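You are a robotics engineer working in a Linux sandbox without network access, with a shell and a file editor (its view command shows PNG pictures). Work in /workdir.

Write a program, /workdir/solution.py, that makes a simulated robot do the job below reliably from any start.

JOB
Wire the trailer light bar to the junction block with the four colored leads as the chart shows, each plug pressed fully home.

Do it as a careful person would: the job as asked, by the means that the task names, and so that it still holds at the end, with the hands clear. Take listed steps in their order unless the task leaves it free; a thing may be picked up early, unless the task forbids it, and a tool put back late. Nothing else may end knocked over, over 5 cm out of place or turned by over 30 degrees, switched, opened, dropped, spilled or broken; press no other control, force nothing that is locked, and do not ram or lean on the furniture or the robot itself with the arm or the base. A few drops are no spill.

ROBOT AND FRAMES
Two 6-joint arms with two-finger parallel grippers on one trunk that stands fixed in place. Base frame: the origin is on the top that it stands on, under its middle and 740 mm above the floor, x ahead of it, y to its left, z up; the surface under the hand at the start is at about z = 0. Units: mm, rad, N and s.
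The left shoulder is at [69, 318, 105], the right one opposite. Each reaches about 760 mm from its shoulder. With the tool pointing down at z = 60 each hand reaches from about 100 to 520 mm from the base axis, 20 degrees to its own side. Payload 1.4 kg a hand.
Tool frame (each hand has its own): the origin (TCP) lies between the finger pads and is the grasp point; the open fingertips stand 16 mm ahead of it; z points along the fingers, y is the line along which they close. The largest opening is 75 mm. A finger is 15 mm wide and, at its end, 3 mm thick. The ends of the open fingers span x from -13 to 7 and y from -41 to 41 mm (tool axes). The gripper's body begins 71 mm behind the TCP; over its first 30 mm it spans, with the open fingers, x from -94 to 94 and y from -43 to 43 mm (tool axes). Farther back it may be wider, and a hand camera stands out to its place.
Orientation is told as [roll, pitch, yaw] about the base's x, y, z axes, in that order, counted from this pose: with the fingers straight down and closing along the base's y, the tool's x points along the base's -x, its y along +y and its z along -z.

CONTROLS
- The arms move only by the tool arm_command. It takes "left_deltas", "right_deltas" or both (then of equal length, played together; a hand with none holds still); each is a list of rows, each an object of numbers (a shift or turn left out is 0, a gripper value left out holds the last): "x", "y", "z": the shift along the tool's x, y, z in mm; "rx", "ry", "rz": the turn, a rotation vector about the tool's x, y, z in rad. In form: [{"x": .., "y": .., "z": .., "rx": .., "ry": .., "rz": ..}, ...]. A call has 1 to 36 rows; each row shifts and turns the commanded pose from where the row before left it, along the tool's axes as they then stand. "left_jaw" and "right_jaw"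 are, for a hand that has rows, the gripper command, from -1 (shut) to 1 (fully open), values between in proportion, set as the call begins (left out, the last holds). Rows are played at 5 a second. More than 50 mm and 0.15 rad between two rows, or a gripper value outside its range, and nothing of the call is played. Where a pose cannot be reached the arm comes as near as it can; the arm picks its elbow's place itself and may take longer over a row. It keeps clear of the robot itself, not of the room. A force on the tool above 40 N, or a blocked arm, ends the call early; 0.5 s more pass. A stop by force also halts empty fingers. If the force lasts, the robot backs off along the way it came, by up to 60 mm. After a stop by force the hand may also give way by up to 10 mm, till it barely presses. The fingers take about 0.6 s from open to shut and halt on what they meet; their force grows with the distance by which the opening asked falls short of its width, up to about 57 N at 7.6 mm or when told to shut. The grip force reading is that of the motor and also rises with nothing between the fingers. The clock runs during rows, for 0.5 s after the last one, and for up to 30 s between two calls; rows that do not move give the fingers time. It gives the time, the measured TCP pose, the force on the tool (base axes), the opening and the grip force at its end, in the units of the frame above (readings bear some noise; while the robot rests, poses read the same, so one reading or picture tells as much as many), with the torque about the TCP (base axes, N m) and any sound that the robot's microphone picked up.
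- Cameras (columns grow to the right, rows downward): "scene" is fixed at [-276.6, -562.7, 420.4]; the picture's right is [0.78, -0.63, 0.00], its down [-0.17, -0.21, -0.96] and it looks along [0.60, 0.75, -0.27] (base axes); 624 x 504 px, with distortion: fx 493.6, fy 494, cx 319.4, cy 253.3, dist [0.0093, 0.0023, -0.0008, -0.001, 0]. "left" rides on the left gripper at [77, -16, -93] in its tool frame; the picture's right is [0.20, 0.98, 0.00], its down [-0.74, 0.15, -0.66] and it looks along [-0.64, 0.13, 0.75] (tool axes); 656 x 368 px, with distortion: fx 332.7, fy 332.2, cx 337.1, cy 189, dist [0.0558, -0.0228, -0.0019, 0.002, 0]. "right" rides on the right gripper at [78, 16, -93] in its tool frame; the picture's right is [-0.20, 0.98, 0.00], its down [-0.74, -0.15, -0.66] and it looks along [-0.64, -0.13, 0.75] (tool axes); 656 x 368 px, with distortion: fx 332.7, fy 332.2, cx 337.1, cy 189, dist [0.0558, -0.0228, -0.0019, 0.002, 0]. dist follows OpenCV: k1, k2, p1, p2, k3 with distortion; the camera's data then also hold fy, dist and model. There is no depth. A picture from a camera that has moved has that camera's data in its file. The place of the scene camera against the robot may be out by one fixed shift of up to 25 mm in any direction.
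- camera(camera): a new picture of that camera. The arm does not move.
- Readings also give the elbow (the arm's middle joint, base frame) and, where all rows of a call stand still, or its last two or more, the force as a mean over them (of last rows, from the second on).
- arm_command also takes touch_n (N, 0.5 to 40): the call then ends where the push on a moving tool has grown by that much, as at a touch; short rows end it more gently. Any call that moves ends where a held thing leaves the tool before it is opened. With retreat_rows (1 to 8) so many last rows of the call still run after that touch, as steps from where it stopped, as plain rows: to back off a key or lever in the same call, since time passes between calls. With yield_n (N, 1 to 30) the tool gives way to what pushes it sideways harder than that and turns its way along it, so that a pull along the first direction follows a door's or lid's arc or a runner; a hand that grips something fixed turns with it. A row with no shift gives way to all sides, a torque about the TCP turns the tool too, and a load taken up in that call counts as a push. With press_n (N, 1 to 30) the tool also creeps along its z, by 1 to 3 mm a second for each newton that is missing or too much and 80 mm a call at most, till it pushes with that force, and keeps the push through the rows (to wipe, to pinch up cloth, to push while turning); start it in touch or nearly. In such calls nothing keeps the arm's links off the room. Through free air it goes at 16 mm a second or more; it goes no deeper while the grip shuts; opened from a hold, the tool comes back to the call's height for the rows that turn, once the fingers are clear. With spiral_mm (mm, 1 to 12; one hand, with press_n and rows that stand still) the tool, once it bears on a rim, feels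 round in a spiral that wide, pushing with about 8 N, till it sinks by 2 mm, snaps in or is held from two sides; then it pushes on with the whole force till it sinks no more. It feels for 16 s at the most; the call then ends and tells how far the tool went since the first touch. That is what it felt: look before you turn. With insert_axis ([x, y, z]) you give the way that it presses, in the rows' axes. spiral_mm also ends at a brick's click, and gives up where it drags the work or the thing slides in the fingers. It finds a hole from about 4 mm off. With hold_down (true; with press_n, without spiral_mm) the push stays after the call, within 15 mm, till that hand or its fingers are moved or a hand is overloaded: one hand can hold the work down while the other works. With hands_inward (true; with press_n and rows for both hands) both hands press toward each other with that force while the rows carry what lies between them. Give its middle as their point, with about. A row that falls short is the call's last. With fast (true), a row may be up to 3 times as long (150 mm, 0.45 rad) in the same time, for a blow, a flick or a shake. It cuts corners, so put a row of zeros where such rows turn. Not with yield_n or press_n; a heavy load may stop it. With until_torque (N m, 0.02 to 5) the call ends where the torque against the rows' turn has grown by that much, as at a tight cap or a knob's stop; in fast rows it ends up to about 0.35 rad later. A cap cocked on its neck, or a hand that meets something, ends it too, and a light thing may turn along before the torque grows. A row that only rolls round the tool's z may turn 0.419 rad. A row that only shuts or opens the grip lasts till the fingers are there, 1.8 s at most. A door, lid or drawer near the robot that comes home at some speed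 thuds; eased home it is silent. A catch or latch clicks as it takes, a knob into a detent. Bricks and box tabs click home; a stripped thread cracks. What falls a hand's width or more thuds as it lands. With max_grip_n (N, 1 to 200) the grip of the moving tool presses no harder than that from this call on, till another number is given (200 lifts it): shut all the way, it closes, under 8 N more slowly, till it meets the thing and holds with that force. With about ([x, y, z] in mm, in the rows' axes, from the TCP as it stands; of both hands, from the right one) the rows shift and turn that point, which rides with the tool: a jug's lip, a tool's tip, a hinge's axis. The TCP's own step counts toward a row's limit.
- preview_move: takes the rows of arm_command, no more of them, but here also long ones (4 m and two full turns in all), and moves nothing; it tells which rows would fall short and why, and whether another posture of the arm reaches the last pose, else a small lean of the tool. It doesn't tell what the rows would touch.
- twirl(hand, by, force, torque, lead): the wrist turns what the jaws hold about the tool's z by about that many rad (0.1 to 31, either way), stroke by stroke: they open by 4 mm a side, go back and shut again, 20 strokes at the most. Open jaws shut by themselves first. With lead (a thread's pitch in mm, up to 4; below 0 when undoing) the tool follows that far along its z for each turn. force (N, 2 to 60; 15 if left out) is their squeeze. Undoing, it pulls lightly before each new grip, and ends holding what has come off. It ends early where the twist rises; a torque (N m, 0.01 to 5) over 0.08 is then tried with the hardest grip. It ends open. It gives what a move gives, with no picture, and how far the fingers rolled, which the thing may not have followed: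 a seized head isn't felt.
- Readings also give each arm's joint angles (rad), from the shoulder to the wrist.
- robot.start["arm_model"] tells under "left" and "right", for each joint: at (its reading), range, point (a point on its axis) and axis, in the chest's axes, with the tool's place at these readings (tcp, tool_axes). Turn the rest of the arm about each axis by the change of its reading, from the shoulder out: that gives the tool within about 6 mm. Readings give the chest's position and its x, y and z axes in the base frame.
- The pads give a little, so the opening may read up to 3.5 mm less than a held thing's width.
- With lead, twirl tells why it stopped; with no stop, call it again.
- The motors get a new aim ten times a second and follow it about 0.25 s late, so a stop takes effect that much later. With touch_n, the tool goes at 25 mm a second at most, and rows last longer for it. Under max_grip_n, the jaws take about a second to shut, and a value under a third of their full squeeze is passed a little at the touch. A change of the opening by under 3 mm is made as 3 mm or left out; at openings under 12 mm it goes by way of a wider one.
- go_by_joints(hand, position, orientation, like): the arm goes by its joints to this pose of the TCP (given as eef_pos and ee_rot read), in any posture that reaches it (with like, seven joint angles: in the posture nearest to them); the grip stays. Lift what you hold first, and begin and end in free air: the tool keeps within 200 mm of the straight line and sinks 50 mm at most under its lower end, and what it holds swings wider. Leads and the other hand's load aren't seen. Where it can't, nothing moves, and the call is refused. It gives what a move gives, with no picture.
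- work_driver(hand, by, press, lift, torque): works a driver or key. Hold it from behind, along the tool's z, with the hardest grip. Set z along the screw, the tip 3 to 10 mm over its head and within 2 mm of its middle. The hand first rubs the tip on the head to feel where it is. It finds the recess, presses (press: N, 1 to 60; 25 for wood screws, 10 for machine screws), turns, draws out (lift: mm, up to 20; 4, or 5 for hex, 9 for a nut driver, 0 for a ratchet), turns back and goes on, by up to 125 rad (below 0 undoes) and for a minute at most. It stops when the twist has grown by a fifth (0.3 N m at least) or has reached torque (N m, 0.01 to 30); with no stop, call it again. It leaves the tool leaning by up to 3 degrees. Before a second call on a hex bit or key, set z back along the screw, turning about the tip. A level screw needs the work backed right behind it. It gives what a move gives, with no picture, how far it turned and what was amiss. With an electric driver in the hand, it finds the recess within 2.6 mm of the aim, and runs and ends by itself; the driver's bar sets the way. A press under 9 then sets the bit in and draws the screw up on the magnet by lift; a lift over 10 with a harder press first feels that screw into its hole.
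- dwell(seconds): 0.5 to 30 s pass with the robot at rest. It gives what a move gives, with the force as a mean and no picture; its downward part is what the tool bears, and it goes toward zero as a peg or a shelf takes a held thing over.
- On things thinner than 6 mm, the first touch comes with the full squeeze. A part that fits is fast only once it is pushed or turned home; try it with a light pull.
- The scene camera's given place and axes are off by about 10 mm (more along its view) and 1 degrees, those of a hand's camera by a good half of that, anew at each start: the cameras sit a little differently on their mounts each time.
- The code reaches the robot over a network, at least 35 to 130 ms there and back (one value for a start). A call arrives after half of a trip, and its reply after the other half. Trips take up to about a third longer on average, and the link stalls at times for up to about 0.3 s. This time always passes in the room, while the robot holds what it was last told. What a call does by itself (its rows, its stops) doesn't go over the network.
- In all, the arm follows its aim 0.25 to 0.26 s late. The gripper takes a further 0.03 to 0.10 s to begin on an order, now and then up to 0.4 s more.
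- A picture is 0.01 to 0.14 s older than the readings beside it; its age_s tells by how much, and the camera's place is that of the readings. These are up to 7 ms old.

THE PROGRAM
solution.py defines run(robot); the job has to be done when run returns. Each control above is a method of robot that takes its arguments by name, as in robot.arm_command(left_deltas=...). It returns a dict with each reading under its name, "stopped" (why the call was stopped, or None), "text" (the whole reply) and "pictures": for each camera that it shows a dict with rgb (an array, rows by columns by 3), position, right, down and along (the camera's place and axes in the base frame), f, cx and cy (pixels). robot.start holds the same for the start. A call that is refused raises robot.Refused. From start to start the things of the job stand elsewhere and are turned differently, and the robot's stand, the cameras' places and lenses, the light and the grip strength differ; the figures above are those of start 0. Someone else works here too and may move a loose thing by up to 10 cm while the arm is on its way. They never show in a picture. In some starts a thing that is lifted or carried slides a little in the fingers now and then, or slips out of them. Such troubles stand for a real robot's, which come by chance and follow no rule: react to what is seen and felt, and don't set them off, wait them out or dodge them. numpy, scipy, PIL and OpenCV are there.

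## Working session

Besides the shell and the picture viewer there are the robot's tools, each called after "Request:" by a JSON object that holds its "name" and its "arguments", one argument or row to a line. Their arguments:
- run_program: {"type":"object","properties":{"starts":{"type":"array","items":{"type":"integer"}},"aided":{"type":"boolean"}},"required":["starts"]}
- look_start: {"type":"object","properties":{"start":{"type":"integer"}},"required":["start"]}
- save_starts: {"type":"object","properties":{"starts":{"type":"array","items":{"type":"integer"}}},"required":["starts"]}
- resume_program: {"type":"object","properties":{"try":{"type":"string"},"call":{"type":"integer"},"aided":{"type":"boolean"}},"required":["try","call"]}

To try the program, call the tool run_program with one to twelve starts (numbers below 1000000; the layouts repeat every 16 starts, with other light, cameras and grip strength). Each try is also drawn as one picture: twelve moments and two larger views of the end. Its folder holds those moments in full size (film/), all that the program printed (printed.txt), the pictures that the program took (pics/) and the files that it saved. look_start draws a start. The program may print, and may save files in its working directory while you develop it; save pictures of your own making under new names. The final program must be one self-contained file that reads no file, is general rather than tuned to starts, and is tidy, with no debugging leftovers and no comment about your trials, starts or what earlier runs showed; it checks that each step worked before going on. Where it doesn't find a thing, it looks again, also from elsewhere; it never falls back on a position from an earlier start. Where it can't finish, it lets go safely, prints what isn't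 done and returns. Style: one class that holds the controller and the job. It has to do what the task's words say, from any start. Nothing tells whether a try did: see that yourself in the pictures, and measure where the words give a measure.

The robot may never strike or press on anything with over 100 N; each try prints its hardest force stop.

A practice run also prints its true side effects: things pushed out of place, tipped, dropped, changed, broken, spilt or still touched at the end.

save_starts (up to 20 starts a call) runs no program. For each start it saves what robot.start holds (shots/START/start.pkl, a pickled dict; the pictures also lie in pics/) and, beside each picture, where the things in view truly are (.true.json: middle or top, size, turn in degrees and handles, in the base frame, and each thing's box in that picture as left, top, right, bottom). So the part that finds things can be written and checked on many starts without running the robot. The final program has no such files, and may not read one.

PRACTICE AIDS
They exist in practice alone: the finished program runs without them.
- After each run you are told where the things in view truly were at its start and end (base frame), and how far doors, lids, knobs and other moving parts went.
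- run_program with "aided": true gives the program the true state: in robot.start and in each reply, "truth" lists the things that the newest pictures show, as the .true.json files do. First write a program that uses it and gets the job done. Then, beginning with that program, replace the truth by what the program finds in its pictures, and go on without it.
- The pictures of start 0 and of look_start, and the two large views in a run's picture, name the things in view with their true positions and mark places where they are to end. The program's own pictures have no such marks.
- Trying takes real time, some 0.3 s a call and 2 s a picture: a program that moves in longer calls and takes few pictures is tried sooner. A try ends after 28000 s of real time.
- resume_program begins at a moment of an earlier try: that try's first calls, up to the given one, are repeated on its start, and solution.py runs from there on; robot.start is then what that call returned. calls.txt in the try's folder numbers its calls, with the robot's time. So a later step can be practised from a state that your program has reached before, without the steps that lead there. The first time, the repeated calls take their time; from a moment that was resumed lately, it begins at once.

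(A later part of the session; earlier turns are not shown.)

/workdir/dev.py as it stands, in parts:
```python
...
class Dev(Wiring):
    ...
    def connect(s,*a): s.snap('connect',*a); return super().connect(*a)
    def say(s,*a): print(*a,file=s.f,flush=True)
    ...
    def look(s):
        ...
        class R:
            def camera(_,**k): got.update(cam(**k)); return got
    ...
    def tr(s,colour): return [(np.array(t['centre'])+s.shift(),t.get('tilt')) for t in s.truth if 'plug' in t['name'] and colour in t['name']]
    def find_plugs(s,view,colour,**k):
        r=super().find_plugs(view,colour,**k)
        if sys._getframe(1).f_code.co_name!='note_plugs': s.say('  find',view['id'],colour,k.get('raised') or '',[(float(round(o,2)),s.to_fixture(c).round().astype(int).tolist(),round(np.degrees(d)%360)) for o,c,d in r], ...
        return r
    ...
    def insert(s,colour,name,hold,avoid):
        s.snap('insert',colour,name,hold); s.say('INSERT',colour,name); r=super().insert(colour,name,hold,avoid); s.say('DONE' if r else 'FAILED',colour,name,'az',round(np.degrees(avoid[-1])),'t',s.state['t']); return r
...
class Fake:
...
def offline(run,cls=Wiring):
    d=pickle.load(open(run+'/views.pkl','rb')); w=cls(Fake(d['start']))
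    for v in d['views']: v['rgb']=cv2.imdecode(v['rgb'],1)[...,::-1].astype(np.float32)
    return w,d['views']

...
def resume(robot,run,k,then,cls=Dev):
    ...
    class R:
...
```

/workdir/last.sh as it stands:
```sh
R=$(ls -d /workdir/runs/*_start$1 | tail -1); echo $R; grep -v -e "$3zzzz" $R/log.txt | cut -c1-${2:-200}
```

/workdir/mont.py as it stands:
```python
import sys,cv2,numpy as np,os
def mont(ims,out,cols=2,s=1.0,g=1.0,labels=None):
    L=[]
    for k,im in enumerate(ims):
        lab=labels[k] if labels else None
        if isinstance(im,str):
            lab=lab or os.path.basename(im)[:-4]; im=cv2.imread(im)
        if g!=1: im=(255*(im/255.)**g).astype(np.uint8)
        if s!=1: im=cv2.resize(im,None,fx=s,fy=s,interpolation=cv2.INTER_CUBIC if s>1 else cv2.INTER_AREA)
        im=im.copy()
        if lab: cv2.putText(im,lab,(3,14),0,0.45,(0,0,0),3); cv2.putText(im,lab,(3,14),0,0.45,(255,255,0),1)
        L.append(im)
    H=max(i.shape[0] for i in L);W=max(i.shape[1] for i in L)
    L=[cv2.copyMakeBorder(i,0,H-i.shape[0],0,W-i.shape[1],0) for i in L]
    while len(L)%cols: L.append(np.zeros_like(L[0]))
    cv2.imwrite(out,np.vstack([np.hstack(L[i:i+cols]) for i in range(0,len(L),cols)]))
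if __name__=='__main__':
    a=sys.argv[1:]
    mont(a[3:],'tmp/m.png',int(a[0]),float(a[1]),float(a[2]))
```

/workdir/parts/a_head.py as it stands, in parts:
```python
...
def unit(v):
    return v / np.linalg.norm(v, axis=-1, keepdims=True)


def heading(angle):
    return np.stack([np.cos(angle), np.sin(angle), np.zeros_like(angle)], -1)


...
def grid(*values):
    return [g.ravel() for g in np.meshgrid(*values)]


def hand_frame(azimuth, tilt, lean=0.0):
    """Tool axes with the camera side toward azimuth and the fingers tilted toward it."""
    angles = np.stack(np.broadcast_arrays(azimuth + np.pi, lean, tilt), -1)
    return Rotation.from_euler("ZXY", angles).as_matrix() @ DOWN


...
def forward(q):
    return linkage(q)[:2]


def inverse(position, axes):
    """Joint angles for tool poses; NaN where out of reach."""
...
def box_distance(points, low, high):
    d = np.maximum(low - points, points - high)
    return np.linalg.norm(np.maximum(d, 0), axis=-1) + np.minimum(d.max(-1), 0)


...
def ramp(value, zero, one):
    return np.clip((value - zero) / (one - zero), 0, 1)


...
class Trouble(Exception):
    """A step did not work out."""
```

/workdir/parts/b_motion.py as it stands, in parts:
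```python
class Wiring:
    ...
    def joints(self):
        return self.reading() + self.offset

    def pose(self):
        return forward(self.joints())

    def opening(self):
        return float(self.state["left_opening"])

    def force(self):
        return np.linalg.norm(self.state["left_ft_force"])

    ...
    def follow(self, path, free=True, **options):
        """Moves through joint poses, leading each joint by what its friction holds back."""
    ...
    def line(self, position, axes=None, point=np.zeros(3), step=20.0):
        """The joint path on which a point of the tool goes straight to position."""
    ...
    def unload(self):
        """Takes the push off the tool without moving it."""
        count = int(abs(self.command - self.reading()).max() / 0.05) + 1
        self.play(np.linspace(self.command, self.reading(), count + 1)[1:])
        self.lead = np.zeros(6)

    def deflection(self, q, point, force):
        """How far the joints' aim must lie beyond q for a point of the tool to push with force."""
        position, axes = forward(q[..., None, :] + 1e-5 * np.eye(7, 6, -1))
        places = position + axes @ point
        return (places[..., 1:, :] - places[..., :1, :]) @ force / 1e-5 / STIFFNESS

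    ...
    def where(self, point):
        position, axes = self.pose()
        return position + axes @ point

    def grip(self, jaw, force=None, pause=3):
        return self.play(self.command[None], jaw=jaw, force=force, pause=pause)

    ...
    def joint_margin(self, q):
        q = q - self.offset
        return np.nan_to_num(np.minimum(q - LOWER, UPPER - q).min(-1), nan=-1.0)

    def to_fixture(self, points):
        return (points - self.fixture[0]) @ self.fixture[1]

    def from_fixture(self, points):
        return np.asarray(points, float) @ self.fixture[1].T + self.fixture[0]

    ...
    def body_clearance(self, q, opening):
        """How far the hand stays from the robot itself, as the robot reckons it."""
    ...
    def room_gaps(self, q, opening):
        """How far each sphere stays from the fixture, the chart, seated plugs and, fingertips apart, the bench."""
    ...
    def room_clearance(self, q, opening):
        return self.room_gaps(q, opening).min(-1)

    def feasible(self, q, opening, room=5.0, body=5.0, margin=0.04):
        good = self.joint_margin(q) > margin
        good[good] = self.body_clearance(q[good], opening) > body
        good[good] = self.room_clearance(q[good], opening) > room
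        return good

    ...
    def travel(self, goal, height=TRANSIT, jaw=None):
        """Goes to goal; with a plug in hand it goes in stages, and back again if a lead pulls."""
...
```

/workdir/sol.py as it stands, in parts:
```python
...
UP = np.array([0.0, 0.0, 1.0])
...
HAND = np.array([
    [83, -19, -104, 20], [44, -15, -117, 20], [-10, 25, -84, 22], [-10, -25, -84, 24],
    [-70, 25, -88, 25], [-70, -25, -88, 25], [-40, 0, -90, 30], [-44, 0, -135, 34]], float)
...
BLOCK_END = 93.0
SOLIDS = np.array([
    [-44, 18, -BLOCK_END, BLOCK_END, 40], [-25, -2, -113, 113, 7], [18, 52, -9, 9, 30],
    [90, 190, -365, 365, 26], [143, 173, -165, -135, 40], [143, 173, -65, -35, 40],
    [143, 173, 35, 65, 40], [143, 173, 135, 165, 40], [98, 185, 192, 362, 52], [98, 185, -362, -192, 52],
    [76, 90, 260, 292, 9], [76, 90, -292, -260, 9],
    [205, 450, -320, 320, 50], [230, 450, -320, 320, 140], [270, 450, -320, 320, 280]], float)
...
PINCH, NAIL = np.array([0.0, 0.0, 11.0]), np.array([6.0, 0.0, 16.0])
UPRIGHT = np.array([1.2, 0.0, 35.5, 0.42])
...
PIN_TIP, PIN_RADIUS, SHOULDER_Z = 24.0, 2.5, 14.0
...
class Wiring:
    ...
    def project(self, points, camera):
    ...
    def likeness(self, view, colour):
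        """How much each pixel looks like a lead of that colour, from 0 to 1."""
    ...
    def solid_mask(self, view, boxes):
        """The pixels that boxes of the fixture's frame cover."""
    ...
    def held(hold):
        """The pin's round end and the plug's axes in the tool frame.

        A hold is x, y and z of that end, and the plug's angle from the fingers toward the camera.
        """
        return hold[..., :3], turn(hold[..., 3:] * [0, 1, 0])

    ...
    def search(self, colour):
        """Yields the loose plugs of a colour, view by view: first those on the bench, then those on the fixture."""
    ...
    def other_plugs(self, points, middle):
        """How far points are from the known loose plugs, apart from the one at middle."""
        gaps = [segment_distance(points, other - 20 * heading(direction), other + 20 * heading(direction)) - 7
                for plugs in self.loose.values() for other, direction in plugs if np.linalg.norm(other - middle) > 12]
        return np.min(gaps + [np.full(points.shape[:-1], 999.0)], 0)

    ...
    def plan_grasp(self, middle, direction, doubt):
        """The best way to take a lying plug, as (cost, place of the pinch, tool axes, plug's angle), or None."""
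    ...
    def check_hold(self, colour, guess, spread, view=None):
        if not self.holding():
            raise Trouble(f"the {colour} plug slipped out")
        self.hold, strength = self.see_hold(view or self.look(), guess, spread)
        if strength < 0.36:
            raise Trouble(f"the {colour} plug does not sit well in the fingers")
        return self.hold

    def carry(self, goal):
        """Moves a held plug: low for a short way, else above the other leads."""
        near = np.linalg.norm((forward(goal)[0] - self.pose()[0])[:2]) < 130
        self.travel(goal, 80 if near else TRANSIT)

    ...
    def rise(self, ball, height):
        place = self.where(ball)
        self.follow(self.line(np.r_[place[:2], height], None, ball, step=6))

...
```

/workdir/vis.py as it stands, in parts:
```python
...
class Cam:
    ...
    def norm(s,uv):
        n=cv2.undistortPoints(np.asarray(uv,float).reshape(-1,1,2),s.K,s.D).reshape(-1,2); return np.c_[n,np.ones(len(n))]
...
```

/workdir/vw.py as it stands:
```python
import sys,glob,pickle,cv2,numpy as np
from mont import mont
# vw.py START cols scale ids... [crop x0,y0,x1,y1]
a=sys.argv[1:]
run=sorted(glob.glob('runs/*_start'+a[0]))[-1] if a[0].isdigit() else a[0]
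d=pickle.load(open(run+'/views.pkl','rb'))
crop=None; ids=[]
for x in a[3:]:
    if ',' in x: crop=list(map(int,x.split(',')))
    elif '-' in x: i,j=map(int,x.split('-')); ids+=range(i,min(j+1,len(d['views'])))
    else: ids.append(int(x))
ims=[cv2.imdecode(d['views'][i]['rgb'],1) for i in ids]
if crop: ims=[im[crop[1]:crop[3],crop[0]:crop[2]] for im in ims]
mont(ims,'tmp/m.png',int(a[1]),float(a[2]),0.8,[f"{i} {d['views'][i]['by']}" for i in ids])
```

View /workdir/tmp/m.png

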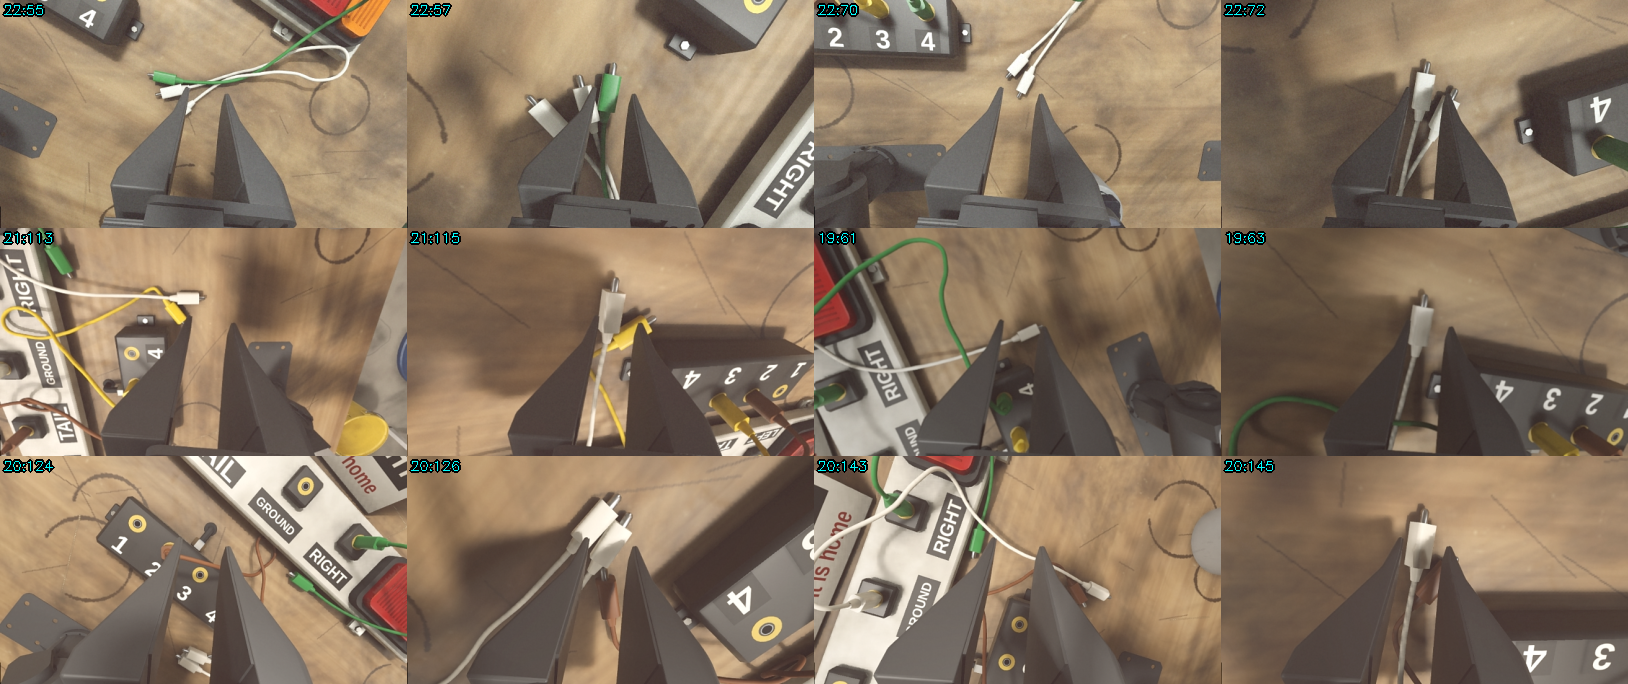

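```bash
cd /workdir; cp -r parts tmp/parts_022; cat > x1.py <<'E'
from dev import *
PAR=dict(heel=34,z0=5.5,rise=5,tilt=0.17,force=2,low=24,phi=0.8,mint=-0.5,lead=0)
class X(Dev):
    def tell(s,tag):
        s.look(); p,R=s.pose(); T=sorted(s.tr(''),key=lambda t:np.linalg.norm(t[0]-p))
        tl=np.degrees(np.arcsin(R[2,0]))
        if T: s.say('  TELL',tag,'c',(R.T@(T[0][0]-p)).round(1),'phi',T[0][1],'hand tilt',round(tl),'a',round(T[0][1]-tl),'nail',s.to_fixture(s.where(NAIL)).round(1),'o',s.opening(),s.state['left_gripper_force'])
    def plan_pivot(self, hold):
        ball, plug_axes = self.held(hold); H=PAR['heel']
        heel = ball - H * plug_axes[:, 2]
        plans = []
        for side, u, ease in zip(*grid([-1, 1], [-34, 9], [0, 0.12, 0.24])):
            inward = -side * self.fixture[1][:, 1]
            azimuth = np.arctan2(inward[1], inward[0])
            wall = self.from_fixture([u, side * BLOCK_END, 0])
            tilt = min(np.clip(PAR['phi'] - hold[3], PAR['mint'], 0) + ease, 0)
            t = np.r_[0, 0, np.linspace(0, 1, 12)]
            axes = hand_frame(azimuth, tilt + t * (PAR['tilt'] - tilt))
            end = np.arcsin(np.clip((axes[-1] @ (NAIL - heel) @ inward - PIN_RADIUS) / H,0,0.8))
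            angles = hold[3] + tilt + t * (end - hold[3] - tilt)
            places = wall - np.outer(PIN_RADIUS + H * np.sin(angles), inward) + np.outer(PAR['z0'] + PAR['rise'] * ramp(t,0,0.6) + H * np.cos(angles), UP)
            places[:2] += np.outer([15, 7], 0.5 * UP - inward)
            places += axes @ (NAIL - heel)
            places[:, 2] = np.minimum(places[:, 2], wall[2] + 36)
            path = inverse(places - axes @ NAIL, axes)
            if (self.joint_margin(path) > 0.03).all() and self.body_clearance(path, 14).min() > 6:
                gap = self.room_gaps(path, 14)[:, :len(HAND)].min()
                crowded = self.other_plugs(wall - np.outer([8, 25], inward), self.where(PINCH)).min() < 12
                cost = (np.linalg.norm(wall - self.where(PINCH)) / 80 + abs(path[0, 5] - self.joints()[5]) / 2
                        + 5 * ease + 4 * ramp(gap, 12, 0) + 2 * crowded + (u > 0))
                if PAR.get('side') and side!=PAR['side']: cost+=100
                plans.append((cost, path, wall, inward,(side,u,ease,round(gap),round(tilt,2),places[[2,-1],2].round())))
        if not plans:
            raise Trouble("the ends of the block are out of reach")
        b=min(plans, key=lambda plan: plan[0]); self.say('  PLAN',b[4]); return b[1:4]
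    def stand_up(self,colour):
        path, wall, inward = self.plan_pivot(self.hold)
        self.carry(path[0])
        self.follow(path[1:2], jaw=0, force=PAR['force'], pause=5)
        self.tell('start')
        push = self.deflection(path[-1], NAIL, inward)
        self.follow(path[2:8], free=False); self.tell('half')
        self.follow(path[8:], free=False); self.tell('circle')
        self.follow(path[-1] + np.outer([1.5,3,4,5], push), free=False); self.tell('pushed')
        axes=forward(path[-1])[1]
        low=inverse(wall+PAR['low']*UP-axes@NAIL,axes)
        self.follow(np.linspace(path[-1]+4*push,low+3*push+4*self.deflection(low,NAIL,-UP),5), free=False); self.tell('lowered')
        self.gap = (wall - self.where(NAIL)) @ inward
        self.grip(0, force=200)
        self.unload()
        axes = hand_frame(np.arctan2(inward[1], inward[0]), 0)
        self.follow(self.line(self.where(NAIL) - 22 * inward + 36 * UP, axes, NAIL, step=12))
        self.check_hold(colour, UPRIGHT,np.array([1.5, 0.5, 3, 0.13]))
E
cat > solution.py <<'E'
import sys; sys.path.insert(0,'/workdir')
from x1 import *
def run(robot): resume(robot,'022_start17',20,lambda w,c:w.stand_up(c),X)
E
grep -E "SNAP (20|38|42) " runs/022_start17/log.txt; grep -E "SNAP (29|33) " runs/022_start16/log.txt; grep -E "SNAP (10) " runs/022_start18/log.txt;  grep -E "SNAP (18) " runs/022_start22/log.txt; grep -E "SNAP (43|1) " runs/022_start21/log.txt; grep -E "SNAP (3|10|14|20) " runs/022_start20/log.txt; grep -E "SNAP (9|16|22) " runs/022_start22/log.txt
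```

```text
SNAP 20 call 264 stand_up ['white']
SNAP 38 call 469 stand_up ['yellow']
SNAP 42 call 503 stand_up ['yellow']
SNAP 29 call 439 stand_up ['white']
SNAP 33 call 475 stand_up ['white']
SNAP 10 call 151 stand_up ['brown']
SNAP 18 call 249 stand_up ['green']
SNAP 1 call 32 stand_up ['yellow']
SNAP 43 call 722 stand_up ['yellow']
SNAP 3 call 49 connect ['yellow', '3']
SNAP 10 call 173 connect ['brown', 'TAIL']
SNAP 14 call 212 stand_up ['brown']
SNAP 20 call 291 connect ['green', '4']
SNAP 9 call 124 connect ['brown', 'TAIL']
SNAP 16 call 228 connect ['green', '4']
SNAP 22 call 298 connect ['white', 'GROUND']
```

Request:
{"name": "resume_program", "arguments": {
  "try": "022_start17",
  "call": 264,
  "aided": true
}}

```text
start 17: the program ran to its end; ended at 466 s after 17 calls; force stops 0; side effects: bar lead white a is still touched; picture: runs/023_start17/film.png
truly, at the start (base frame, mm): white lamp lead middle [191.0, -41.0, 4.0]; white bullet plug middle [145.0, 84.0, 7.0], turned 14.0 degrees; white bullet plug middle [187.0, 91.0, 7.0], turned 18.0 degrees; brown lamp lead middle [132.0, 559.0, 3.0]; brown bullet plug middle [186.0, 438.0, 7.0], turned -176.0 degrees; brown bullet plug middle [221.0, 461.0, 7.0], turned 75.0 degrees; yellow lamp lead middle [287.0, 560.0, 3.0]; yellow bullet plug middle [264.0, 429.0, 7.0], turned 126.0 degrees; yellow bullet plug middle [306.0, 429.0, 7.0], turned 152.0 degrees; green lamp lead middle [258.0, -29.0, 3.0]
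truly, at the end (base frame, mm): white lamp lead middle [254.0, 12.0, 17.0]; white bullet plug middle [231.0, 130.0, 55.0], turned -90.0 degrees; white bullet plug middle [178.0, 116.0, 7.0], turned -133.0 degrees; brown lamp lead middle [327.0, 385.0, 47.0]; brown bullet plug middle [258.0, 293.0, 54.0], turned -149.0 degrees; brown bullet plug middle [272.0, 377.0, 10.0], turned 150.0 degrees; yellow lamp lead middle [314.0, 385.0, 58.0]; yellow bullet plug middle [258.0, 247.0, 54.0], turned -144.0 degrees; yellow bullet plug middle [416.0, 420.0, 54.0], turned -109.0 degrees; green lamp lead middle [314.0, 84.0, 106.0]; green bullet plug middle [258.0, 201.0, 54.0], turned -59.0 degrees; green bullet plug middle [416.0, 120.0, 54.0], turned -69.0 degrees; light bar chart middle [596.0, 253.0, 133.0], turned -91.0 degrees
```

```bash
cd /workdir; sh last.sh 17 200 | sed -e 's/lag \[[^]]*\] //' -e 's/  */ /g' | grep -v LOOK
```

```text
/workdir/runs/023_start17
 PLAN (np.int64(-1), np.int64(-34), np.float64(0.24), 17, np.float64(-0.26), array([10., 36.]))
 . 5 travel<carry t 450.3 p [209. 78.1 78.9] F [1.9, -2.0, 0.2] o 13.6 10.3 
 . 4 travel<carry t 451.6 p [239.9 119.9 79.7] F [1.1, -1.9, 1.1] o 13.6 9.9 
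 . 4 travel<carry t 453.0 p [250.7 142.7 33.8] F [0.8, -0.9, 0.7] o 13.6 10.6 
 . 1 stand_up<<lambda> t 454.8 p [250.2 148.8 29.7] F [0.3, -0.6, 1.0] o 13.8 6.7 
 TELL start c [ 5.7 -1.2 11.6] phi 63 hand tilt -15 a 78 nail [ -34.2 -120.9 12.7] o 13.8 6.7
 . 6 stand_up<<lambda> t 456.7 p [254.4 150.4 41.5] F [-0.8, 0.1, -1.2] o 13.8 5.8 
 TELL half c [ 4.2 -1.6 12.1] phi 71 hand tilt -6 a 77 nail [ -29.7 -116.7 25. ] o 13.8 5.8
 . 6 stand_up<<lambda> t 458.5 p [258. 149. 47.] F [-1.1, -0.4, -1.6] o 13.8 6.5 
 TELL circle c [ 3.2 -3.4 13.3] phi 80 hand tilt 5 a 75 nail [ -25.9 -115.1 31.6] o 13.8 6.5
 . 4 stand_up<<lambda> t 460.5 p [260.3 152.9 47.5] F [0.4, -5.7, 0.8] o 13.8 5.5 
 TELL pushed c [-1.9 -4.7 13.2] phi 81 hand tilt 6 a 75 nail [ -23.6 -110.8 32.2] o 13.8 5.5
 . 5 stand_up<<lambda> t 462.2 p [257. 152.6 32.7] F [-0.7, -4.1, 1.8] o 13.8 5.1 
 TELL lowered c [-1.6 -3.2 12.6] phi 87 hand tilt 6 a 81 nail [ -27.1 -111.1 17.4] o 13.8 5.1
 . 1 grip<stand_up t 463.6 p [257. 152.5 32. ] F [-0.4, -6.0, 2.1] o 13.1 59.0 
 . 2 unload<stand_up t 464.6 p [256.1 149.9 31.2] F [-1.5, 0.1, -0.5] o 13.1 59.1 
 . 4 stand_up<<lambda> t 466.0 p [255.8 129.8 66.9] F [0.1, 0.5, -1.1] o 13.1 59.0 
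 HOLD 5 [ 1.8 1.7 29.8] 22 edge 0.49 c [-6.2 1.7 9.9] tilt 22 truth [ 1.5 0.2 11.9] 82
real time 40 calls 223 band [ 4.789 10.674 10.534 6.798 7.187 4.286]
```

```bash
cd /workdir; for s in 16 17 18 21; do echo == $s; grep -A7 -E "SNAP .* stand_up" runs/022_start$s/log.txt | true; python - <<E
import re
L=open('runs/022_start$s/log.txt').read().split('\n'); out=[]
for i,l in enumerate(L):
    if re.search(r'\. 15 stand_up',l):
        f=lambda l:re.search(r' o (\S+) (\S+)',l).groups()
        j=next(k for k in range(i,len(L)) if L[k].startswith(('  GAP','TROUBLE')))
        out.append(f"{'/'.join(f(L[i-2]))}>{'/'.join(f(L[i-1]))}>{'/'.join(f(l))} {L[j][6:16]}")
print(' | '.join(out[:24]))
E
done
```

```text
== 16
13.5/14.9>13.9/5.5>13.9/4.5 1.8 True | 13.5/14.4>13.9/6.0>13.9/5.2 1.9 True | 13.5/15.8>13.9/6.6>13.9/4.7 1.9 True | 13.5/16.0>13.9/6.0>13.9/4.7 1.8 True | 13.5/15.9>13.9/6.3>13.9/4.6 1.7 True | 13.5/14.7>13.9/6.4>13.9/5.0 2.2 True | 13.5/16.1>13.9/5.9>13.9/4.2 1.8 True | 13.5/14.7>13.9/6.6>13.7/3.2 4.9 True | 13.5/10.4>13.7/6.5>13.5/3.9 2.0 False | 12.0/57.1>13.1/6.3>13.1/6.3 2.1 False | 13.9/14.7>14.2/6.3>13.9/3.6 2.0 False | 12.9/57.0>13.7/6.6>13.7/6.0 1.8 False | 13.5/15.0>13.9/6.0>13.9/4.9 2.1 False | 12.9/57.2>13.9/6.1>13.9/6.2 1.9 False | 13.5/15.4>13.9/6.3>13.9/4.9 1.9 True
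== 17
13.6/15.4>13.8/6.8>13.8/5.1 0.8 True | 13.8/15.6>14.0/7.0>13.8/4.8 0.8 True | 13.6/13.0>13.8/6.3>13.8/5.0 0.8 True | 13.8/14.5>13.8/6.1>13.8/4.4 0.8 True | 13.6/9.4>13.8/6.7>13.8/5.2 0.8 True | 13.6/10.3>13.8/6.6>13.8/5.9 13.0 False | 13.1/58.9>13.8/6.3>13.8/5.4 11.6 False | 13.8/15.5>13.8/6.3>13.8/5.0 1.1 False | 13.1/58.6>13.8/5.9>13.8/6.5 1.0 False | 13.6/15.1>13.8/6.4>13.8/5.5 1.2 True | 13.8/15.5>14.0/6.7>13.8/5.9 13.2 False | 13.1/59.0>13.8/6.0>13.8/6.5 11.9 False | 13.6/15.2>13.8/6.4>13.8/5.6 10.7 False | 13.1/58.7>13.8/6.5>13.8/5.8 10.1 False | 13.6/15.6>13.8/6.1>13.8/6.0 12.1 False | 13.1/58.7>13.8/6.2>13.8/6.3 11.3 False | 13.6/13.3>13.8/6.4>13.8/6.1 16.6 False | 13.1/59.1>13.8/5.9>13.8/5.6 11.6 False | 13.6/15.8>14.0/6.2>0.0/24.8 E the whit | 13.3/15.9>13.8/4.9>13.8/5.4 0.8 False | 13.1/59.2>13.8/5.9>13.8/5.6 1.0 False | 13.6/14.1>13.8/5.9>13.8/5.3 13.9 False | 13.1/59.4>13.8/5.9>13.8/6.1 13.8 False | 13.3/13.0>13.8/4.3>13.8/5.1 16.2 False
== 18
13.5/15.9>13.9/6.9>13.9/4.9 1.1 True | 13.7/12.5>13.9/6.2>13.9/4.7 1.4 True | 13.5/15.8>13.9/6.6>13.9/4.8 1.3 True | 13.5/15.7>13.9/6.9>0.2/0.0 E the brow | 13.5/15.4>13.9/5.8>13.9/4.8 1.3 True | 13.5/16.1>13.9/6.7>13.9/4.4 1.2 True | 13.5/16.0>13.9/5.9>13.9/5.0 1.4 True | 13.3/14.5>13.9/6.2>13.9/5.6 1.2 True
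== 21
13.2/11.7>13.5/6.1>0.0/34.0 E the yell | 13.5/14.3>13.5/3.9>13.9/5.4 7.4 False | 12.9/56.4>13.9/6.4>13.9/6.9 7.5 True | 13.5/15.2>13.9/6.3>13.9/4.9 16.2 False | 13.5/57.1>13.9/6.7>0.0/34.1 E the yell | 14.2/10.3>14.5/5.5>0.0/43.6 E the yell | 13.5/15.6>13.9/6.1>13.9/5.5 12.4 False | 12.9/57.4>13.9/5.7>13.9/6.0 11.7 False | 13.5/14.5>13.9/6.2>13.9/4.9 1.5 True | 13.5/15.5>13.9/5.9>13.9/4.9 1.7 True | 13.5/12.3>13.9/6.3>13.9/4.8 1.2 True | 13.5/16.3>13.9/6.3>13.9/4.8 1.4 True | 13.5/15.8>13.9/6.2>13.9/4.3 1.2 True | 13.5/15.2>13.9/6.3>13.9/4.8 1.4 True | 13.9/15.3>14.2/7.1>0.7/0.0 E the yell | 13.5/11.7>13.9/6.1>0.0/0.1 E the yell | 13.5/9.9>13.9/7.1>13.9/4.3 1.2 False | 12.5/57.2>13.5/6.8>13.5/6.0 1.4 False | 13.9/14.0>14.2/6.8>0.0/30.7 E the yell | 13.5/11.0>13.9/6.6>0.0/32.2 E the yell | 13.5/10.9>13.9/5.8>13.9/5.8 1.3 False | 12.9/57.5>13.9/6.3>13.9/6.0 1.3 False | 13.5/14.6>13.9/6.3>0.0/38.3 E the yell | 13.5/14.8>13.9/6.2>13.9/5.4 11.1 False
```

```bash
cd /workdir; python - <<'E'
s=open('x1.py').read()
s=s.replace("+ 5 * ease + 4 * ramp(gap, 12, 0)","+ 12 * max(hold[3]+tilt-0.8,0) + 4 * ramp(gap, 6, -2)")
s=s.replace("b=min(plans, key=lambda plan: plan[0]); self.say('  PLAN',b[4])","b=min(plans, key=lambda plan: plan[0]); self.say('  PLAN',[(round(float(p[0]),1),*[float(x) for x in p[4][:5]]) for p in sorted(plans,key=lambda p:p[0])[:5]],b[4][5])")
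s=s.replace("self.follow(path[2:8], free=False); self.tell('half')","lead=PAR['lead']*push; self.follow(path[2:8]+np.outer(ramp(np.arange(6),0,2),lead), free=False); self.tell('half')").replace("self.follow(path[8:], free=False)","self.follow(path[8:]+lead, free=False)").replace("np.outer([1.5,3,4,5], push)","np.outer(np.linspace(PAR['lead'],5.5,4), push)")
s=s.replace("lead=0)","lead=2.5)").replace("force=2,","force=1,")
open('x1.py','w').write(s)
E
cat > tl.sh <<'E'
R=$(ls -d /workdir/runs/*_start$1 | tail -1); echo $R; sed -e 's/lag \[[^]]*\] //' -e 's/  */ /g' $R/log.txt | grep -v -E "LOOK|${3:-zzzz}" | cut -c1-${2:-200}
E
```

```text
(no output)
```

Request:
{"name": "resume_program", "arguments": {
  "try": "022_start17",
  "call": 264,
  "aided": true
}}

```text
start 17: the program ran to its end; ended at 468 s after 18 calls; force stops 0; side effects: bar lead white a is still touched; bar lead white is still touched; picture: runs/024_start17/film.png
truly, at the start (base frame, mm): white lamp lead middle [191.0, -41.0, 4.0]; white bullet plug middle [145.0, 84.0, 7.0], turned 14.0 degrees; white bullet plug middle [187.0, 91.0, 7.0], turned 18.0 degrees; brown lamp lead middle [132.0, 559.0, 3.0]; brown bullet plug middle [186.0, 438.0, 7.0], turned -176.0 degrees; brown bullet plug middle [221.0, 461.0, 7.0], turned 75.0 degrees; yellow lamp lead middle [287.0, 560.0, 3.0]; yellow bullet plug middle [264.0, 429.0, 7.0], turned 126.0 degrees; yellow bullet plug middle [306.0, 429.0, 7.0], turned 152.0 degrees; green lamp lead middle [258.0, -29.0, 3.0]
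truly, at the end (base frame, mm): white lamp lead middle [255.0, 48.0, 41.0]; white bullet plug middle [224.0, 139.0, 59.0], turned -90.0 degrees; white bullet plug middle [161.0, 136.0, 8.0], turned -118.0 degrees; brown lamp lead middle [327.0, 385.0, 47.0]; brown bullet plug middle [258.0, 293.0, 54.0], turned -149.0 degrees; brown bullet plug middle [272.0, 377.0, 10.0], turned 150.0 degrees; yellow lamp lead middle [314.0, 385.0, 58.0]; yellow bullet plug middle [258.0, 247.0, 54.0], turned -144.0 degrees; yellow bullet plug middle [416.0, 420.0, 54.0], turned -109.0 degrees; green lamp lead middle [319.0, 85.0, 76.0]; green bullet plug middle [258.0, 201.0, 54.0], turned -59.0 degrees; green bullet plug middle [416.0, 120.0, 54.0], turned -69.0 degrees; light bar chart middle [596.0, 253.0, 133.0], turned -91.0 degrees
```

```bash
cd /workdir; sh tl.sh 17 200 travel
```

```text
/workdir/runs/024_start17
 PLAN [(3.4, -1.0, -34.0, 0.0, 6.0, -0.5), (4.7, -1.0, -34.0, 0.12, 10.0, -0.38), (6.1, -1.0, -34.0, 0.24, 17.0, -0.26), (7.9, -1.0, 9.0, 0.24, 5.0, -0.26), (8.5, 1.0, -34.0, 0.24, 6.0, -0.26)] [14. 3
 . 1 stand_up<<lambda> t 456.0 p [252.6 152.8 35.8] F [2.3, -1.0, 0.6] o 13.8 5.9 
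 TELL start c [ 5.3 -1.8 10.6] phi 49 hand tilt -29 a 78 nail [ -31.5 -121.1 19. ] o 13.8 5.9
 . 6 stand_up<<lambda> t 458.4 p [251.9 164.3 42.3] F [-0.4, -0.4, -0.1] o 13.8 5.0 
 TELL half c [-0.8 -2. 15.8] phi 38 hand tilt -12 a 50 nail [ -32.4 -104.4 25.4] o 13.8 5.0
 . 6 stand_up<<lambda> t 460.7 p [252.1 166.3 50.2] F [-0.8, -1.7, -0.2] o 13.8 5.3 
 TELL circle c [-6.2 -2.2 19.6] phi 30 hand tilt 9 a 21 nail [-32.2 -96.6 35.4] o 13.8 5.3
 . 4 stand_up<<lambda> t 462.3 p [253.8 169.2 50.7] F [-0.6, -8.0, 3.6] o 13.8 5.1 
 TELL pushed c [-9.3 -4. 19.5] phi 26 hand tilt 10 a 16 nail [-30.4 -93.5 36. ] o 13.8 5.1
 . 5 stand_up<<lambda> t 464.5 p [250.4 167.4 39.9] F [0.2, -2.8, 6.1] o 13.8 4.7 
 TELL lowered c [-7.1 -2.3 18. ] phi 30 hand tilt 9 a 21 nail [-34.1 -95.4 25.1] o 13.8 4.7
 . 1 grip<stand_up t 465.9 p [250.4 167.4 39.8] F [0.0, -2.9, 8.9] o 13.1 59.1 
 . 1 unload<stand_up t 466.7 p [249.5 166.5 39.5] F [-1.7, 0.3, 0.2] o 13.1 58.7 
 . 4 stand_up<<lambda> t 468.1 p [250.6 147. 76.3] F [0.3, -0.5, -1.7] o 13.1 59.6 
 HOLD 5 [ 1.5 -0.2 35.8] 20 edge 0.58 c [-5.7 -0.2 15.5] tilt 20 truth [-6.7 -1.6 17.4] 21
real time 43 calls 224 band [ 4.256 10.423 9.626 6.889 7.803 3. ]
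```

```bash
cd /workdir; cat > t12.py <<'E'
from dev import *
from mont import mont
def load(run,k):
    w,V=offline(run); d=pickle.load(open(run+'/views.pkl','rb')); w.__dict__.update(pickle.loads(d['snaps'][k]['state'])); return w,V
if __name__=='__main__':
  ims=[]
  for run,k,colour,ids in (('runs/022_start20',3,'yellow',(13,14,16,17)),('runs/022_start20',20,'green',(82,83,85,86))):
    w,V=load(run,k)
    for i in ids:
        v=V[i]; sh=w.fixture[0]-[259.5,270,0]
        T=[(np.array(t['centre'])+sh,t['tilt']) for t in v['truth'] if 'plug' in t['name'] and colour in t['name'] and t['centre'][2]<40]
        print(i,[(w.to_fixture(c).round(),t) for c,t in T],[(round(o,2),w.to_fixture(c).round()) for o,c,d in w.find_plugs(v,colour)])
        if not T: continue
        m=w.solid_mask(v,SOLIDS[SOLIDS[:, 4] > 20] + [-1, 1, -1, 1, 1]); like=w.likeness(v,colour)
        p=w.project(T[0][0],w.camera(v)).astype(int); im=v['rgb'].copy(); im[...,2]+=80*m
        crop=lambda a: cv2.getRectSubPix(a.astype(np.float32),(90,90),(float(p[0]),float(p[1])))
        ims+=[np.clip(crop(im),0,255).astype(np.uint8)[...,::-1].copy(),cv2.cvtColor((255*crop(like)).astype(np.uint8),cv2.COLOR_GRAY2BGR)]
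  mont(ims,'tmp/m.png',8,2,0.8,['']*len(ims))
E
python t12.py
```

```text
13 [(array([ 80., 153.,  11.]), 77)] [(np.float64(0.86), array([ 81., 155.,   7.]))]
14 [(array([ 80., 153.,  11.]), 77)] [(np.float64(0.91), array([ 82., 156.,   7.]))]
16 [(array([ 80., 153.,  11.]), 77)] [(np.float64(0.94), array([ 83., 156.,   7.]))]
17 [(array([ 80., 153.,  11.]), 77)] [(np.float64(0.92), array([ 82., 156.,   7.]))]
82 [(array([  80., -148.,    8.]), 89)] [(np.float64(0.91), array([  81., -151.,    7.]))]
83 [(array([  80., -148.,    8.]), 89)] [(np.float64(0.91), array([  83., -152.,    7.]))]
85 [(array([  80., -148.,    8.]), 89)] [(np.float64(0.91), array([  83., -152.,    7.]))]
86 [(array([  80., -148.,    8.]), 89)] []
```

View /workdir/tmp/m.png

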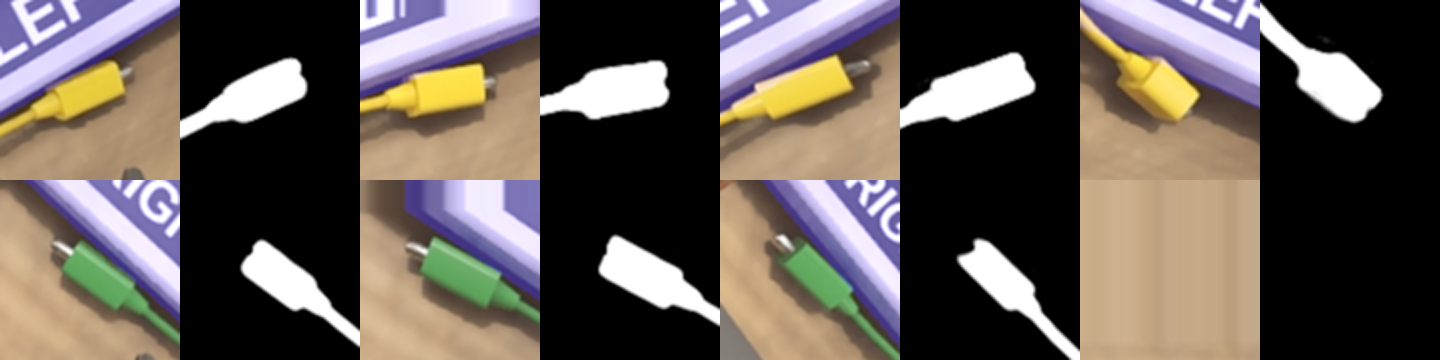

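```bash
cd /workdir; cat > x2.py <<'E'
from x1 import *
PAD=np.array([0,0,16.])
PAR.update(press=5)
class Y(X):
    def fixture_gap(self, points):
        local = self.to_fixture(points)[..., :2]
        return np.min([box_distance(local, box[[0, 2]], box[[1, 3]]) for box in SOLIDS], 0)
    def plan_slide(self, colour, middle, direction):
        angles, lengths = grid(np.radians(np.arange(0, 360, 20)), [30, 50, 75])
        steps = lengths[:, None] * heading(angles)
        swept = middle + steps[:, None, None] * np.linspace(0, 1, 8)[:, None, None] + np.outer([-18, 0, 18], heading(direction))
        walls, plugs = self.fixture_gap(swept), self.other_plugs(swept, middle)
        good = (walls > np.minimum(walls[:, :1] - 1, 9)).all((1, 2))
        cost = lengths / 50 + 4 * ramp(walls[:, -1].min(1), 35, 10) + 4 * ramp(plugs[:, -1].min(1), 28, 10)
        cost += 2 * (plugs < np.minimum(plugs[:, :1] - 1, 7)).any((1, 2))
        for k in np.flatnonzero(good):
            plan = self.plan_grasp(middle + steps[k], direction, 0)
            cost[k] += plan[0] if plan else 8
        azimuths, tilts, leans = grid(np.radians(np.arange(0, 360, 15)), [0, 0.15, -0.15], [0, 0.15, -0.15])
        axes = hand_frame(azimuths, tilts, leans)
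        for k in sorted(np.flatnonzero(good), key=lambda k: cost[k])[:8]:
            fits = np.ones(len(axes), bool)
            for shift in (steps[k] + 35 * UP, steps[k] + 7 * UP, steps[k] / 2 + 7 * UP, 45 * UP, 7 * UP):
                q = inverse(middle + shift - axes @ PAD, axes)
                fits[fits] = self.feasible(q[fits], 0, room=0.5, body=4)
            if fits.any():
                merit = 4 * abs(tilts) + 4 * abs(leans) + abs(q[:, 5]) / 3
                merit[fits] += 2 * ramp(self.room_clearance(q[fits], 0), 8, 0)
                j=np.flatnonzero(fits)[merit[fits].argmin()]
                self.say('  SLIDE',self.to_fixture(middle).round(),round(np.degrees(direction)),'by',steps[k].round(),cost[k].round(1),np.degrees([azimuths[j],tilts[j],leans[j]]).round())
                return steps[k], axes[j]
        raise Trouble(f"the {colour} plug is out of reach")
    def slide(self, colour, middle, direction):
        step, axes = self.plan_slide(colour, middle, direction)
        self.travel(inverse(middle + 40 * UP - axes @ PAD, axes), jaw=OPEN)
        plugs = [plug for plug in self.find_plugs(self.look(), colour, near=middle) if np.linalg.norm(plug[1] - middle) < 20]
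        if plugs:
            middle = plugs[0][1]
        self.follow(self.line(middle + 20 * UP, axes, PAD, step=8), jaw=0, force=14)
        down = self.line(middle + 7 * UP, axes, PAD, step=5)
        across = inverse(middle + 7 * UP + np.outer(np.linspace(0, 1, 12), step) - axes @ PAD, axes)
        pressing = PAR['press'] * self.deflection(across, PAD, 0.5 * np.outer(np.arange(12) > 0, unit(step))[-1] - UP)
        self.follow(np.vstack([down, down[-1]+PAR['press'] * self.deflection(down[-1], PAD, -UP)]), free=False); self.tell('down')
        self.follow((across + pressing)[1:], free=False); self.tell('across')
        self.unload()
        self.rise(PAD, 45)
        self.grip(OPEN)
        self.find_plugs(self.look(), colour, near=middle+step)
def go(w,colour,name,doubt):
    for plugs in w.search(colour):
        if plugs: break
    w.slide(colour,*plugs[0])
    w.connect(colour,name,0)
E
cat > solution.py <<'E'
import sys; sys.path.insert(0,'/workdir')
from x2 import *
def run(robot): resume(robot,'022_start20',3,go,Y)
E
```

```text
(no output)
```

Request:
{"name": "resume_program", "arguments": {
  "try": "022_start20",
  "call": 49,
  "aided": true
}}

```text
start 20: the program ran to its end; ended at 152 s after 33 calls; force stops 0; side effects: none; picture: runs/025_start20/film.png
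truly, at the start (base frame, mm): white lamp lead middle [166.0, 38.0, 3.0]; white bullet plug middle [141.0, 168.0, 7.0], turned 164.0 degrees; white bullet plug middle [183.0, 169.0, 7.0], turned 33.0 degrees; brown lamp lead middle [249.0, 545.0, 3.0]; brown bullet plug middle [173.0, 441.0, 7.0], turned 173.0 degrees; brown bullet plug middle [207.0, 416.0, 7.0], turned 135.0 degrees; yellow lamp lead middle [309.0, 556.0, 4.0]; yellow bullet plug middle [292.0, 423.0, 7.0], turned -1.0 degrees; yellow bullet plug middle [335.0, 427.0, 7.0], turned 5.0 degrees; green lamp lead middle [313.0, -14.0, 3.0]; green bullet plug middle [290.0, 113.0, 7.0], turned 121.0 degrees; green bullet plug middle [332.0, 119.0, 7.0], turned 70.0 degrees
truly, at the end (base frame, mm): white lamp lead middle [166.0, 38.0, 3.0]; white bullet plug middle [141.0, 168.0, 7.0], turned 164.0 degrees; white bullet plug middle [183.0, 169.0, 7.0], turned 33.0 degrees; brown lamp lead middle [248.0, 546.0, 3.0]; brown bullet plug middle [173.0, 441.0, 7.0], turned 167.0 degrees; brown bullet plug middle [207.0, 416.0, 7.0], turned 119.0 degrees; yellow lamp lead middle [376.0, 523.0, 80.0]; yellow bullet plug middle [416.0, 420.0, 54.0], turned -115.0 degrees; yellow bullet plug middle [338.0, 421.0, 9.0], turned -6.0 degrees; green lamp lead middle [313.0, -14.0, 3.0]; green bullet plug middle [290.0, 113.0, 7.0], turned 121.0 degrees; green bullet plug middle [332.0, 119.0, 7.0], turned 70.0 degrees; light bar chart middle [573.0, 323.0, 133.0], turned -92.0 degrees
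```

```bash
cd /workdir; sh tl.sh 20 200 "travel|probe|rise|PROBE"
```

```text
/workdir/runs/025_start20
 SLIDE [ 81. 156. 7.] 263 by [-30. 0. 0.] 1.2 [270. 0. 0.]
 find 1 yellow [(0.92, [82, 157, 7], 264)] truth [([156, 151, 54], 1), ([80, 153, 11], 77)]
 . 3 slide<go t 101.8 p [338.7 427.5 46.5] F [1.4, 1.9, 1.4] o 10.1 0.0 
 . 4 slide<go t 103.2 p [339.1 429.1 32.5] F [1.8, 1.5, 5.9] o 0.0 33.9 
 TELL down c [ 3.6 1.7 22.4] phi 90 hand tilt 0 a 90 nail [ 82.6 151.9 13.4] o 0.0 33.9
 . 11 slide<go t 106.1 p [288.5 425.3 22.6] F [1.5, 0.6, -0.4] o 0.0 33.9 
 TELL across c [ 2.3 -46.6 6.2] phi 86 hand tilt 1 a 85 nail [ 30.6 147.5 3.7] o 0.0 33.9
 . 1 unload<slide t 107.0 p [288.2 424.6 22.4] F [-1.2, -1.6, -0.5] o 0.0 33.4 
 . 1 grip<slide t 110.7 p [289.2 425.5 61.2] F [-0.3, 0.4, -1.7] o 25.0 0.1 
 find 4 yellow [(0.9, [79, 154, 7], 265)] truth [([78, 151, 9], 86)]
SNAP 0 call 62 connect ['yellow', '3']
 find 5 yellow True [] truth [([78, 151, 9], 86)]
 find 6 yellow True [] truth [([78, 151, 9], 86)]
 find 7 yellow True [] truth [([78, 151, 9], 86)]
 find 8 yellow True [] truth [([78, 151, 9], 86)]
 find 9 yellow True [] truth [([78, 151, 9], 86)]
 find 10 yellow True [] truth [([78, 151, 9], 86)]
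 find 11 yellow True [] truth [([78, 151, 9], 86)]
 find 12 yellow True [] truth [([78, 151, 9], 86)]
 find 13 yellow True [] truth [([78, 151, 9], 86)]
 find 14 yellow True [] truth [([78, 151, 9], 86)]
Traceback (most recent call last):
 File "/workdir/dev.py", line 101, in resume
 try: then(w,*sn['args'])
 ~~~~^^^^^^^^^^^^^^^
 File "/workdir/x2.py", line 53, in go
 w.connect(colour,name,0)
 ~~~~~~~~~^^^^^^^^^^^^^^^
 File "/workdir/dev.py", line 19, in connect
 def connect(s,*a): s.snap('connect',*a); return super().connect(*a)
 ~~~~~~~~~~~~~~~^^^^
 File "/workdir/sol.py", line 1185, in connect
 self.pick(colour, *self.choose(colour, doubt), doubt)
 ~~~~~~~~~~~^^^^^^^^^^^^^^^
 File "/workdir/sol.py", line 951, in choose
 raise Trouble(f"no {colour} plug was found within reach")
sol.Trouble: no yellow plug was found within reach

real time 82 calls 53 band [6.39 9.068 8.867 8.262 9.965 7.27 ]
```

```bash
cd /workdir; cat > x3.py <<'E'
from x2 import *
def where_is(w,colour):
    w.look(); T=[t for t in w.tr(colour) if t[0][2]<40]
    tt=[t for t in w.truth if 'plug' in t['name'] and colour in t['name'] and t['centre'][2]<40]
    return T[0][0],T[0][1],tt[0].get('yaw',tt[0].get('turn'))
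def trial(w,colour,middle,axes,point,jaw,press,step,n=4):
    w.say('TRIAL',jaw,press)
    w.travel(inverse(middle + 40 * UP - axes @ point, axes), jaw=OPEN)
    w.follow(w.line(middle + 20 * UP, axes, point, step=8), jaw=jaw, force=14,pause=3)
    down = w.line(middle + 7 * UP, axes, point, step=5)
    w.follow(np.vstack([down, down[-1]+press * w.deflection(down[-1], point, -UP)]), free=False)
    def rep(): 
        c,t,y=where_is(w,colour); w.say('   plug',w.to_fixture(c).round(1),t,y,'tip',w.to_fixture(w.where(point)).round(1),w.state['left_ft_force'])
    rep()
    for i in range(1,n+1):
        q=inverse(middle+7*UP+np.outer([i-0.5,i],step)-axes@point,axes)
        w.follow(q+press*w.deflection(q,point,-UP),free=False); rep()
    w.unload(); w.rise(point,45); w.grip(OPEN); rep()
def go(w,colour,name,doubt):
    m=w.from_fixture([80.,153,7]); w.say(w.truth)
    step=np.array([-5.,0,0])
    trial(w,colour,m,hand_frame(np.radians(270),0),PAD,0,3,step)
    m=where_is(w,colour)[0]; m[2]=7
    w.say([t for t in w.truth if 'yellow' in t['name']])
    for lean in (0.3,-0.3):
        ax=hand_frame(np.radians(270),0,lean)
        if ax[0,2]>0: break
    side=np.sign(ax[0,1])
    trial(w,colour,m+[3,0,0],ax,np.array([0,side*20,16]),40,3,step)
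E
sed -i 's/x2/x3/' solution.py
```

```text
(no output)
```

Request:
{"name": "resume_program", "arguments": {
  "try": "022_start20",
  "call": 49,
  "aided": true
}}

```text
start 20: the program ran to its end; ended at 119 s after 33 calls; force stops 0; side effects: none; picture: runs/026_start20/film.png
truly, at the start (base frame, mm): white lamp lead middle [166.0, 38.0, 3.0]; white bullet plug middle [141.0, 168.0, 7.0], turned 164.0 degrees; white bullet plug middle [183.0, 169.0, 7.0], turned 33.0 degrees; brown lamp lead middle [249.0, 545.0, 3.0]; brown bullet plug middle [173.0, 441.0, 7.0], turned 173.0 degrees; brown bullet plug middle [207.0, 416.0, 7.0], turned 135.0 degrees; yellow lamp lead middle [309.0, 556.0, 4.0]; yellow bullet plug middle [292.0, 423.0, 7.0], turned -1.0 degrees; yellow bullet plug middle [335.0, 427.0, 7.0], turned 5.0 degrees; green lamp lead middle [313.0, -14.0, 3.0]; green bullet plug middle [290.0, 113.0, 7.0], turned 121.0 degrees; green bullet plug middle [332.0, 119.0, 7.0], turned 70.0 degrees
truly, at the end (base frame, mm): white lamp lead middle [166.0, 38.0, 3.0]; white bullet plug middle [141.0, 168.0, 7.0], turned 164.0 degrees; white bullet plug middle [183.0, 169.0, 7.0], turned 33.0 degrees; brown lamp lead middle [248.0, 546.0, 3.0]; brown bullet plug middle [173.0, 441.0, 7.0], turned 167.0 degrees; brown bullet plug middle [207.0, 416.0, 7.0], turned 119.0 degrees; yellow lamp lead middle [374.0, 521.0, 80.0]; yellow bullet plug middle [416.0, 420.0, 54.0], turned -115.0 degrees; yellow bullet plug middle [335.0, 418.0, 9.0], turned -8.0 degrees; green lamp lead middle [313.0, -14.0, 3.0]; green bullet plug middle [290.0, 113.0, 7.0], turned 121.0 degrees; green bullet plug middle [332.0, 119.0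, 7.0], turned 70.0 degrees; light bar chart middle [573.0, 323.0, 133.0], turned -92.0 degrees
```

```bash
cd /workdir; sh tl.sh 20 400 " \. "; python vw.py 20 4 0.9 0-3 7-10 160,0,560,260
```

```text
/workdir/runs/026_start20
[]
TRIAL 0 3
 plug [ 79.9 155.3 7. ] 90 -4.0 tip [ 80.1 155.7 13.8] [1.1, 0.1, 3.2]
 plug [ 79.9 155.3 7. ] 90 -4.0 tip [ 79.5 156. 14.2] [3.6, -0.2, 2.6]
 plug [ 76.9 155.3 8. ] 90 -4.0 tip [ 74. 156.2 14.6] [0.8, -0.1, 2.6]
 plug [ 75.9 153.3 9. ] 87 -8.0 tip [ 61.3 154.2 8.6] [2.4, 0.7, 0.0]
 plug [ 77.9 151.3 9. ] 85 -7.0 tip [ 56.6 154.2 8.3] [2.0, 0.4, 0.5]
 plug [ 77.9 151.3 9. ] 85 -7.0 tip [ 57.1 153.7 42.2] [-0.1, 0.3, -1.2]
[{'name': 'yellow lamp lead', 'centre': [376.0, 523.0, 81.0], 'corners': [[416.0, 420.0, 76.0], [378.0, 611.0, 106.0], [368.0, 605.0, 121.0], [340.0, 443.0, 10.0]], 'top_z': 124.0}, {'name': 'yellow bullet plug', 'centre': [416.0, 420.0, 54.0], 'size': [14.0, 14.0, 48.0], 'yaw': -115.0, 'tilt': 1, 'foot_top_z': [31.0, 78.0]}, {'name': 'yellow bullet plug', 'centre': [338.0, 421.0, 9.0], 'size': [1
TRIAL 40 3
 plug [ 78.9 152.3 7. ] 90 -5.0 tip [ 81.1 153.1 12.9] [0.6, -0.3, 5.7]
 plug [ 77.9 152.3 7. ] 90 -5.0 tip [ 79.9 152.8 14. ] [2.8, 1.0, 3.2]
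 plug [ 75.9 152.3 8. ] 90 -5.0 tip [ 75.7 153. 14.7] [2.1, 0.4, 3.0]
 plug [ 71.9 152.3 9. ] 90 -5.0 tip [ 69.1 153.7 15.1] [0.8, -0.2, 3.4]
 plug [ 69.9 152.3 9. ] 88 -8.0 tip [ 64.3 153. 14.6] [2.0, 1.9, 2.8]
 plug [ 74.9 148.3 9. ] 86 -8.0 tip [ 61.3 152.4 42.8] [-0.1, -0.6, -1.1]
real time 44 calls 55 band [6.198 9.144 9.922 9.527 7.679 6.423]
```

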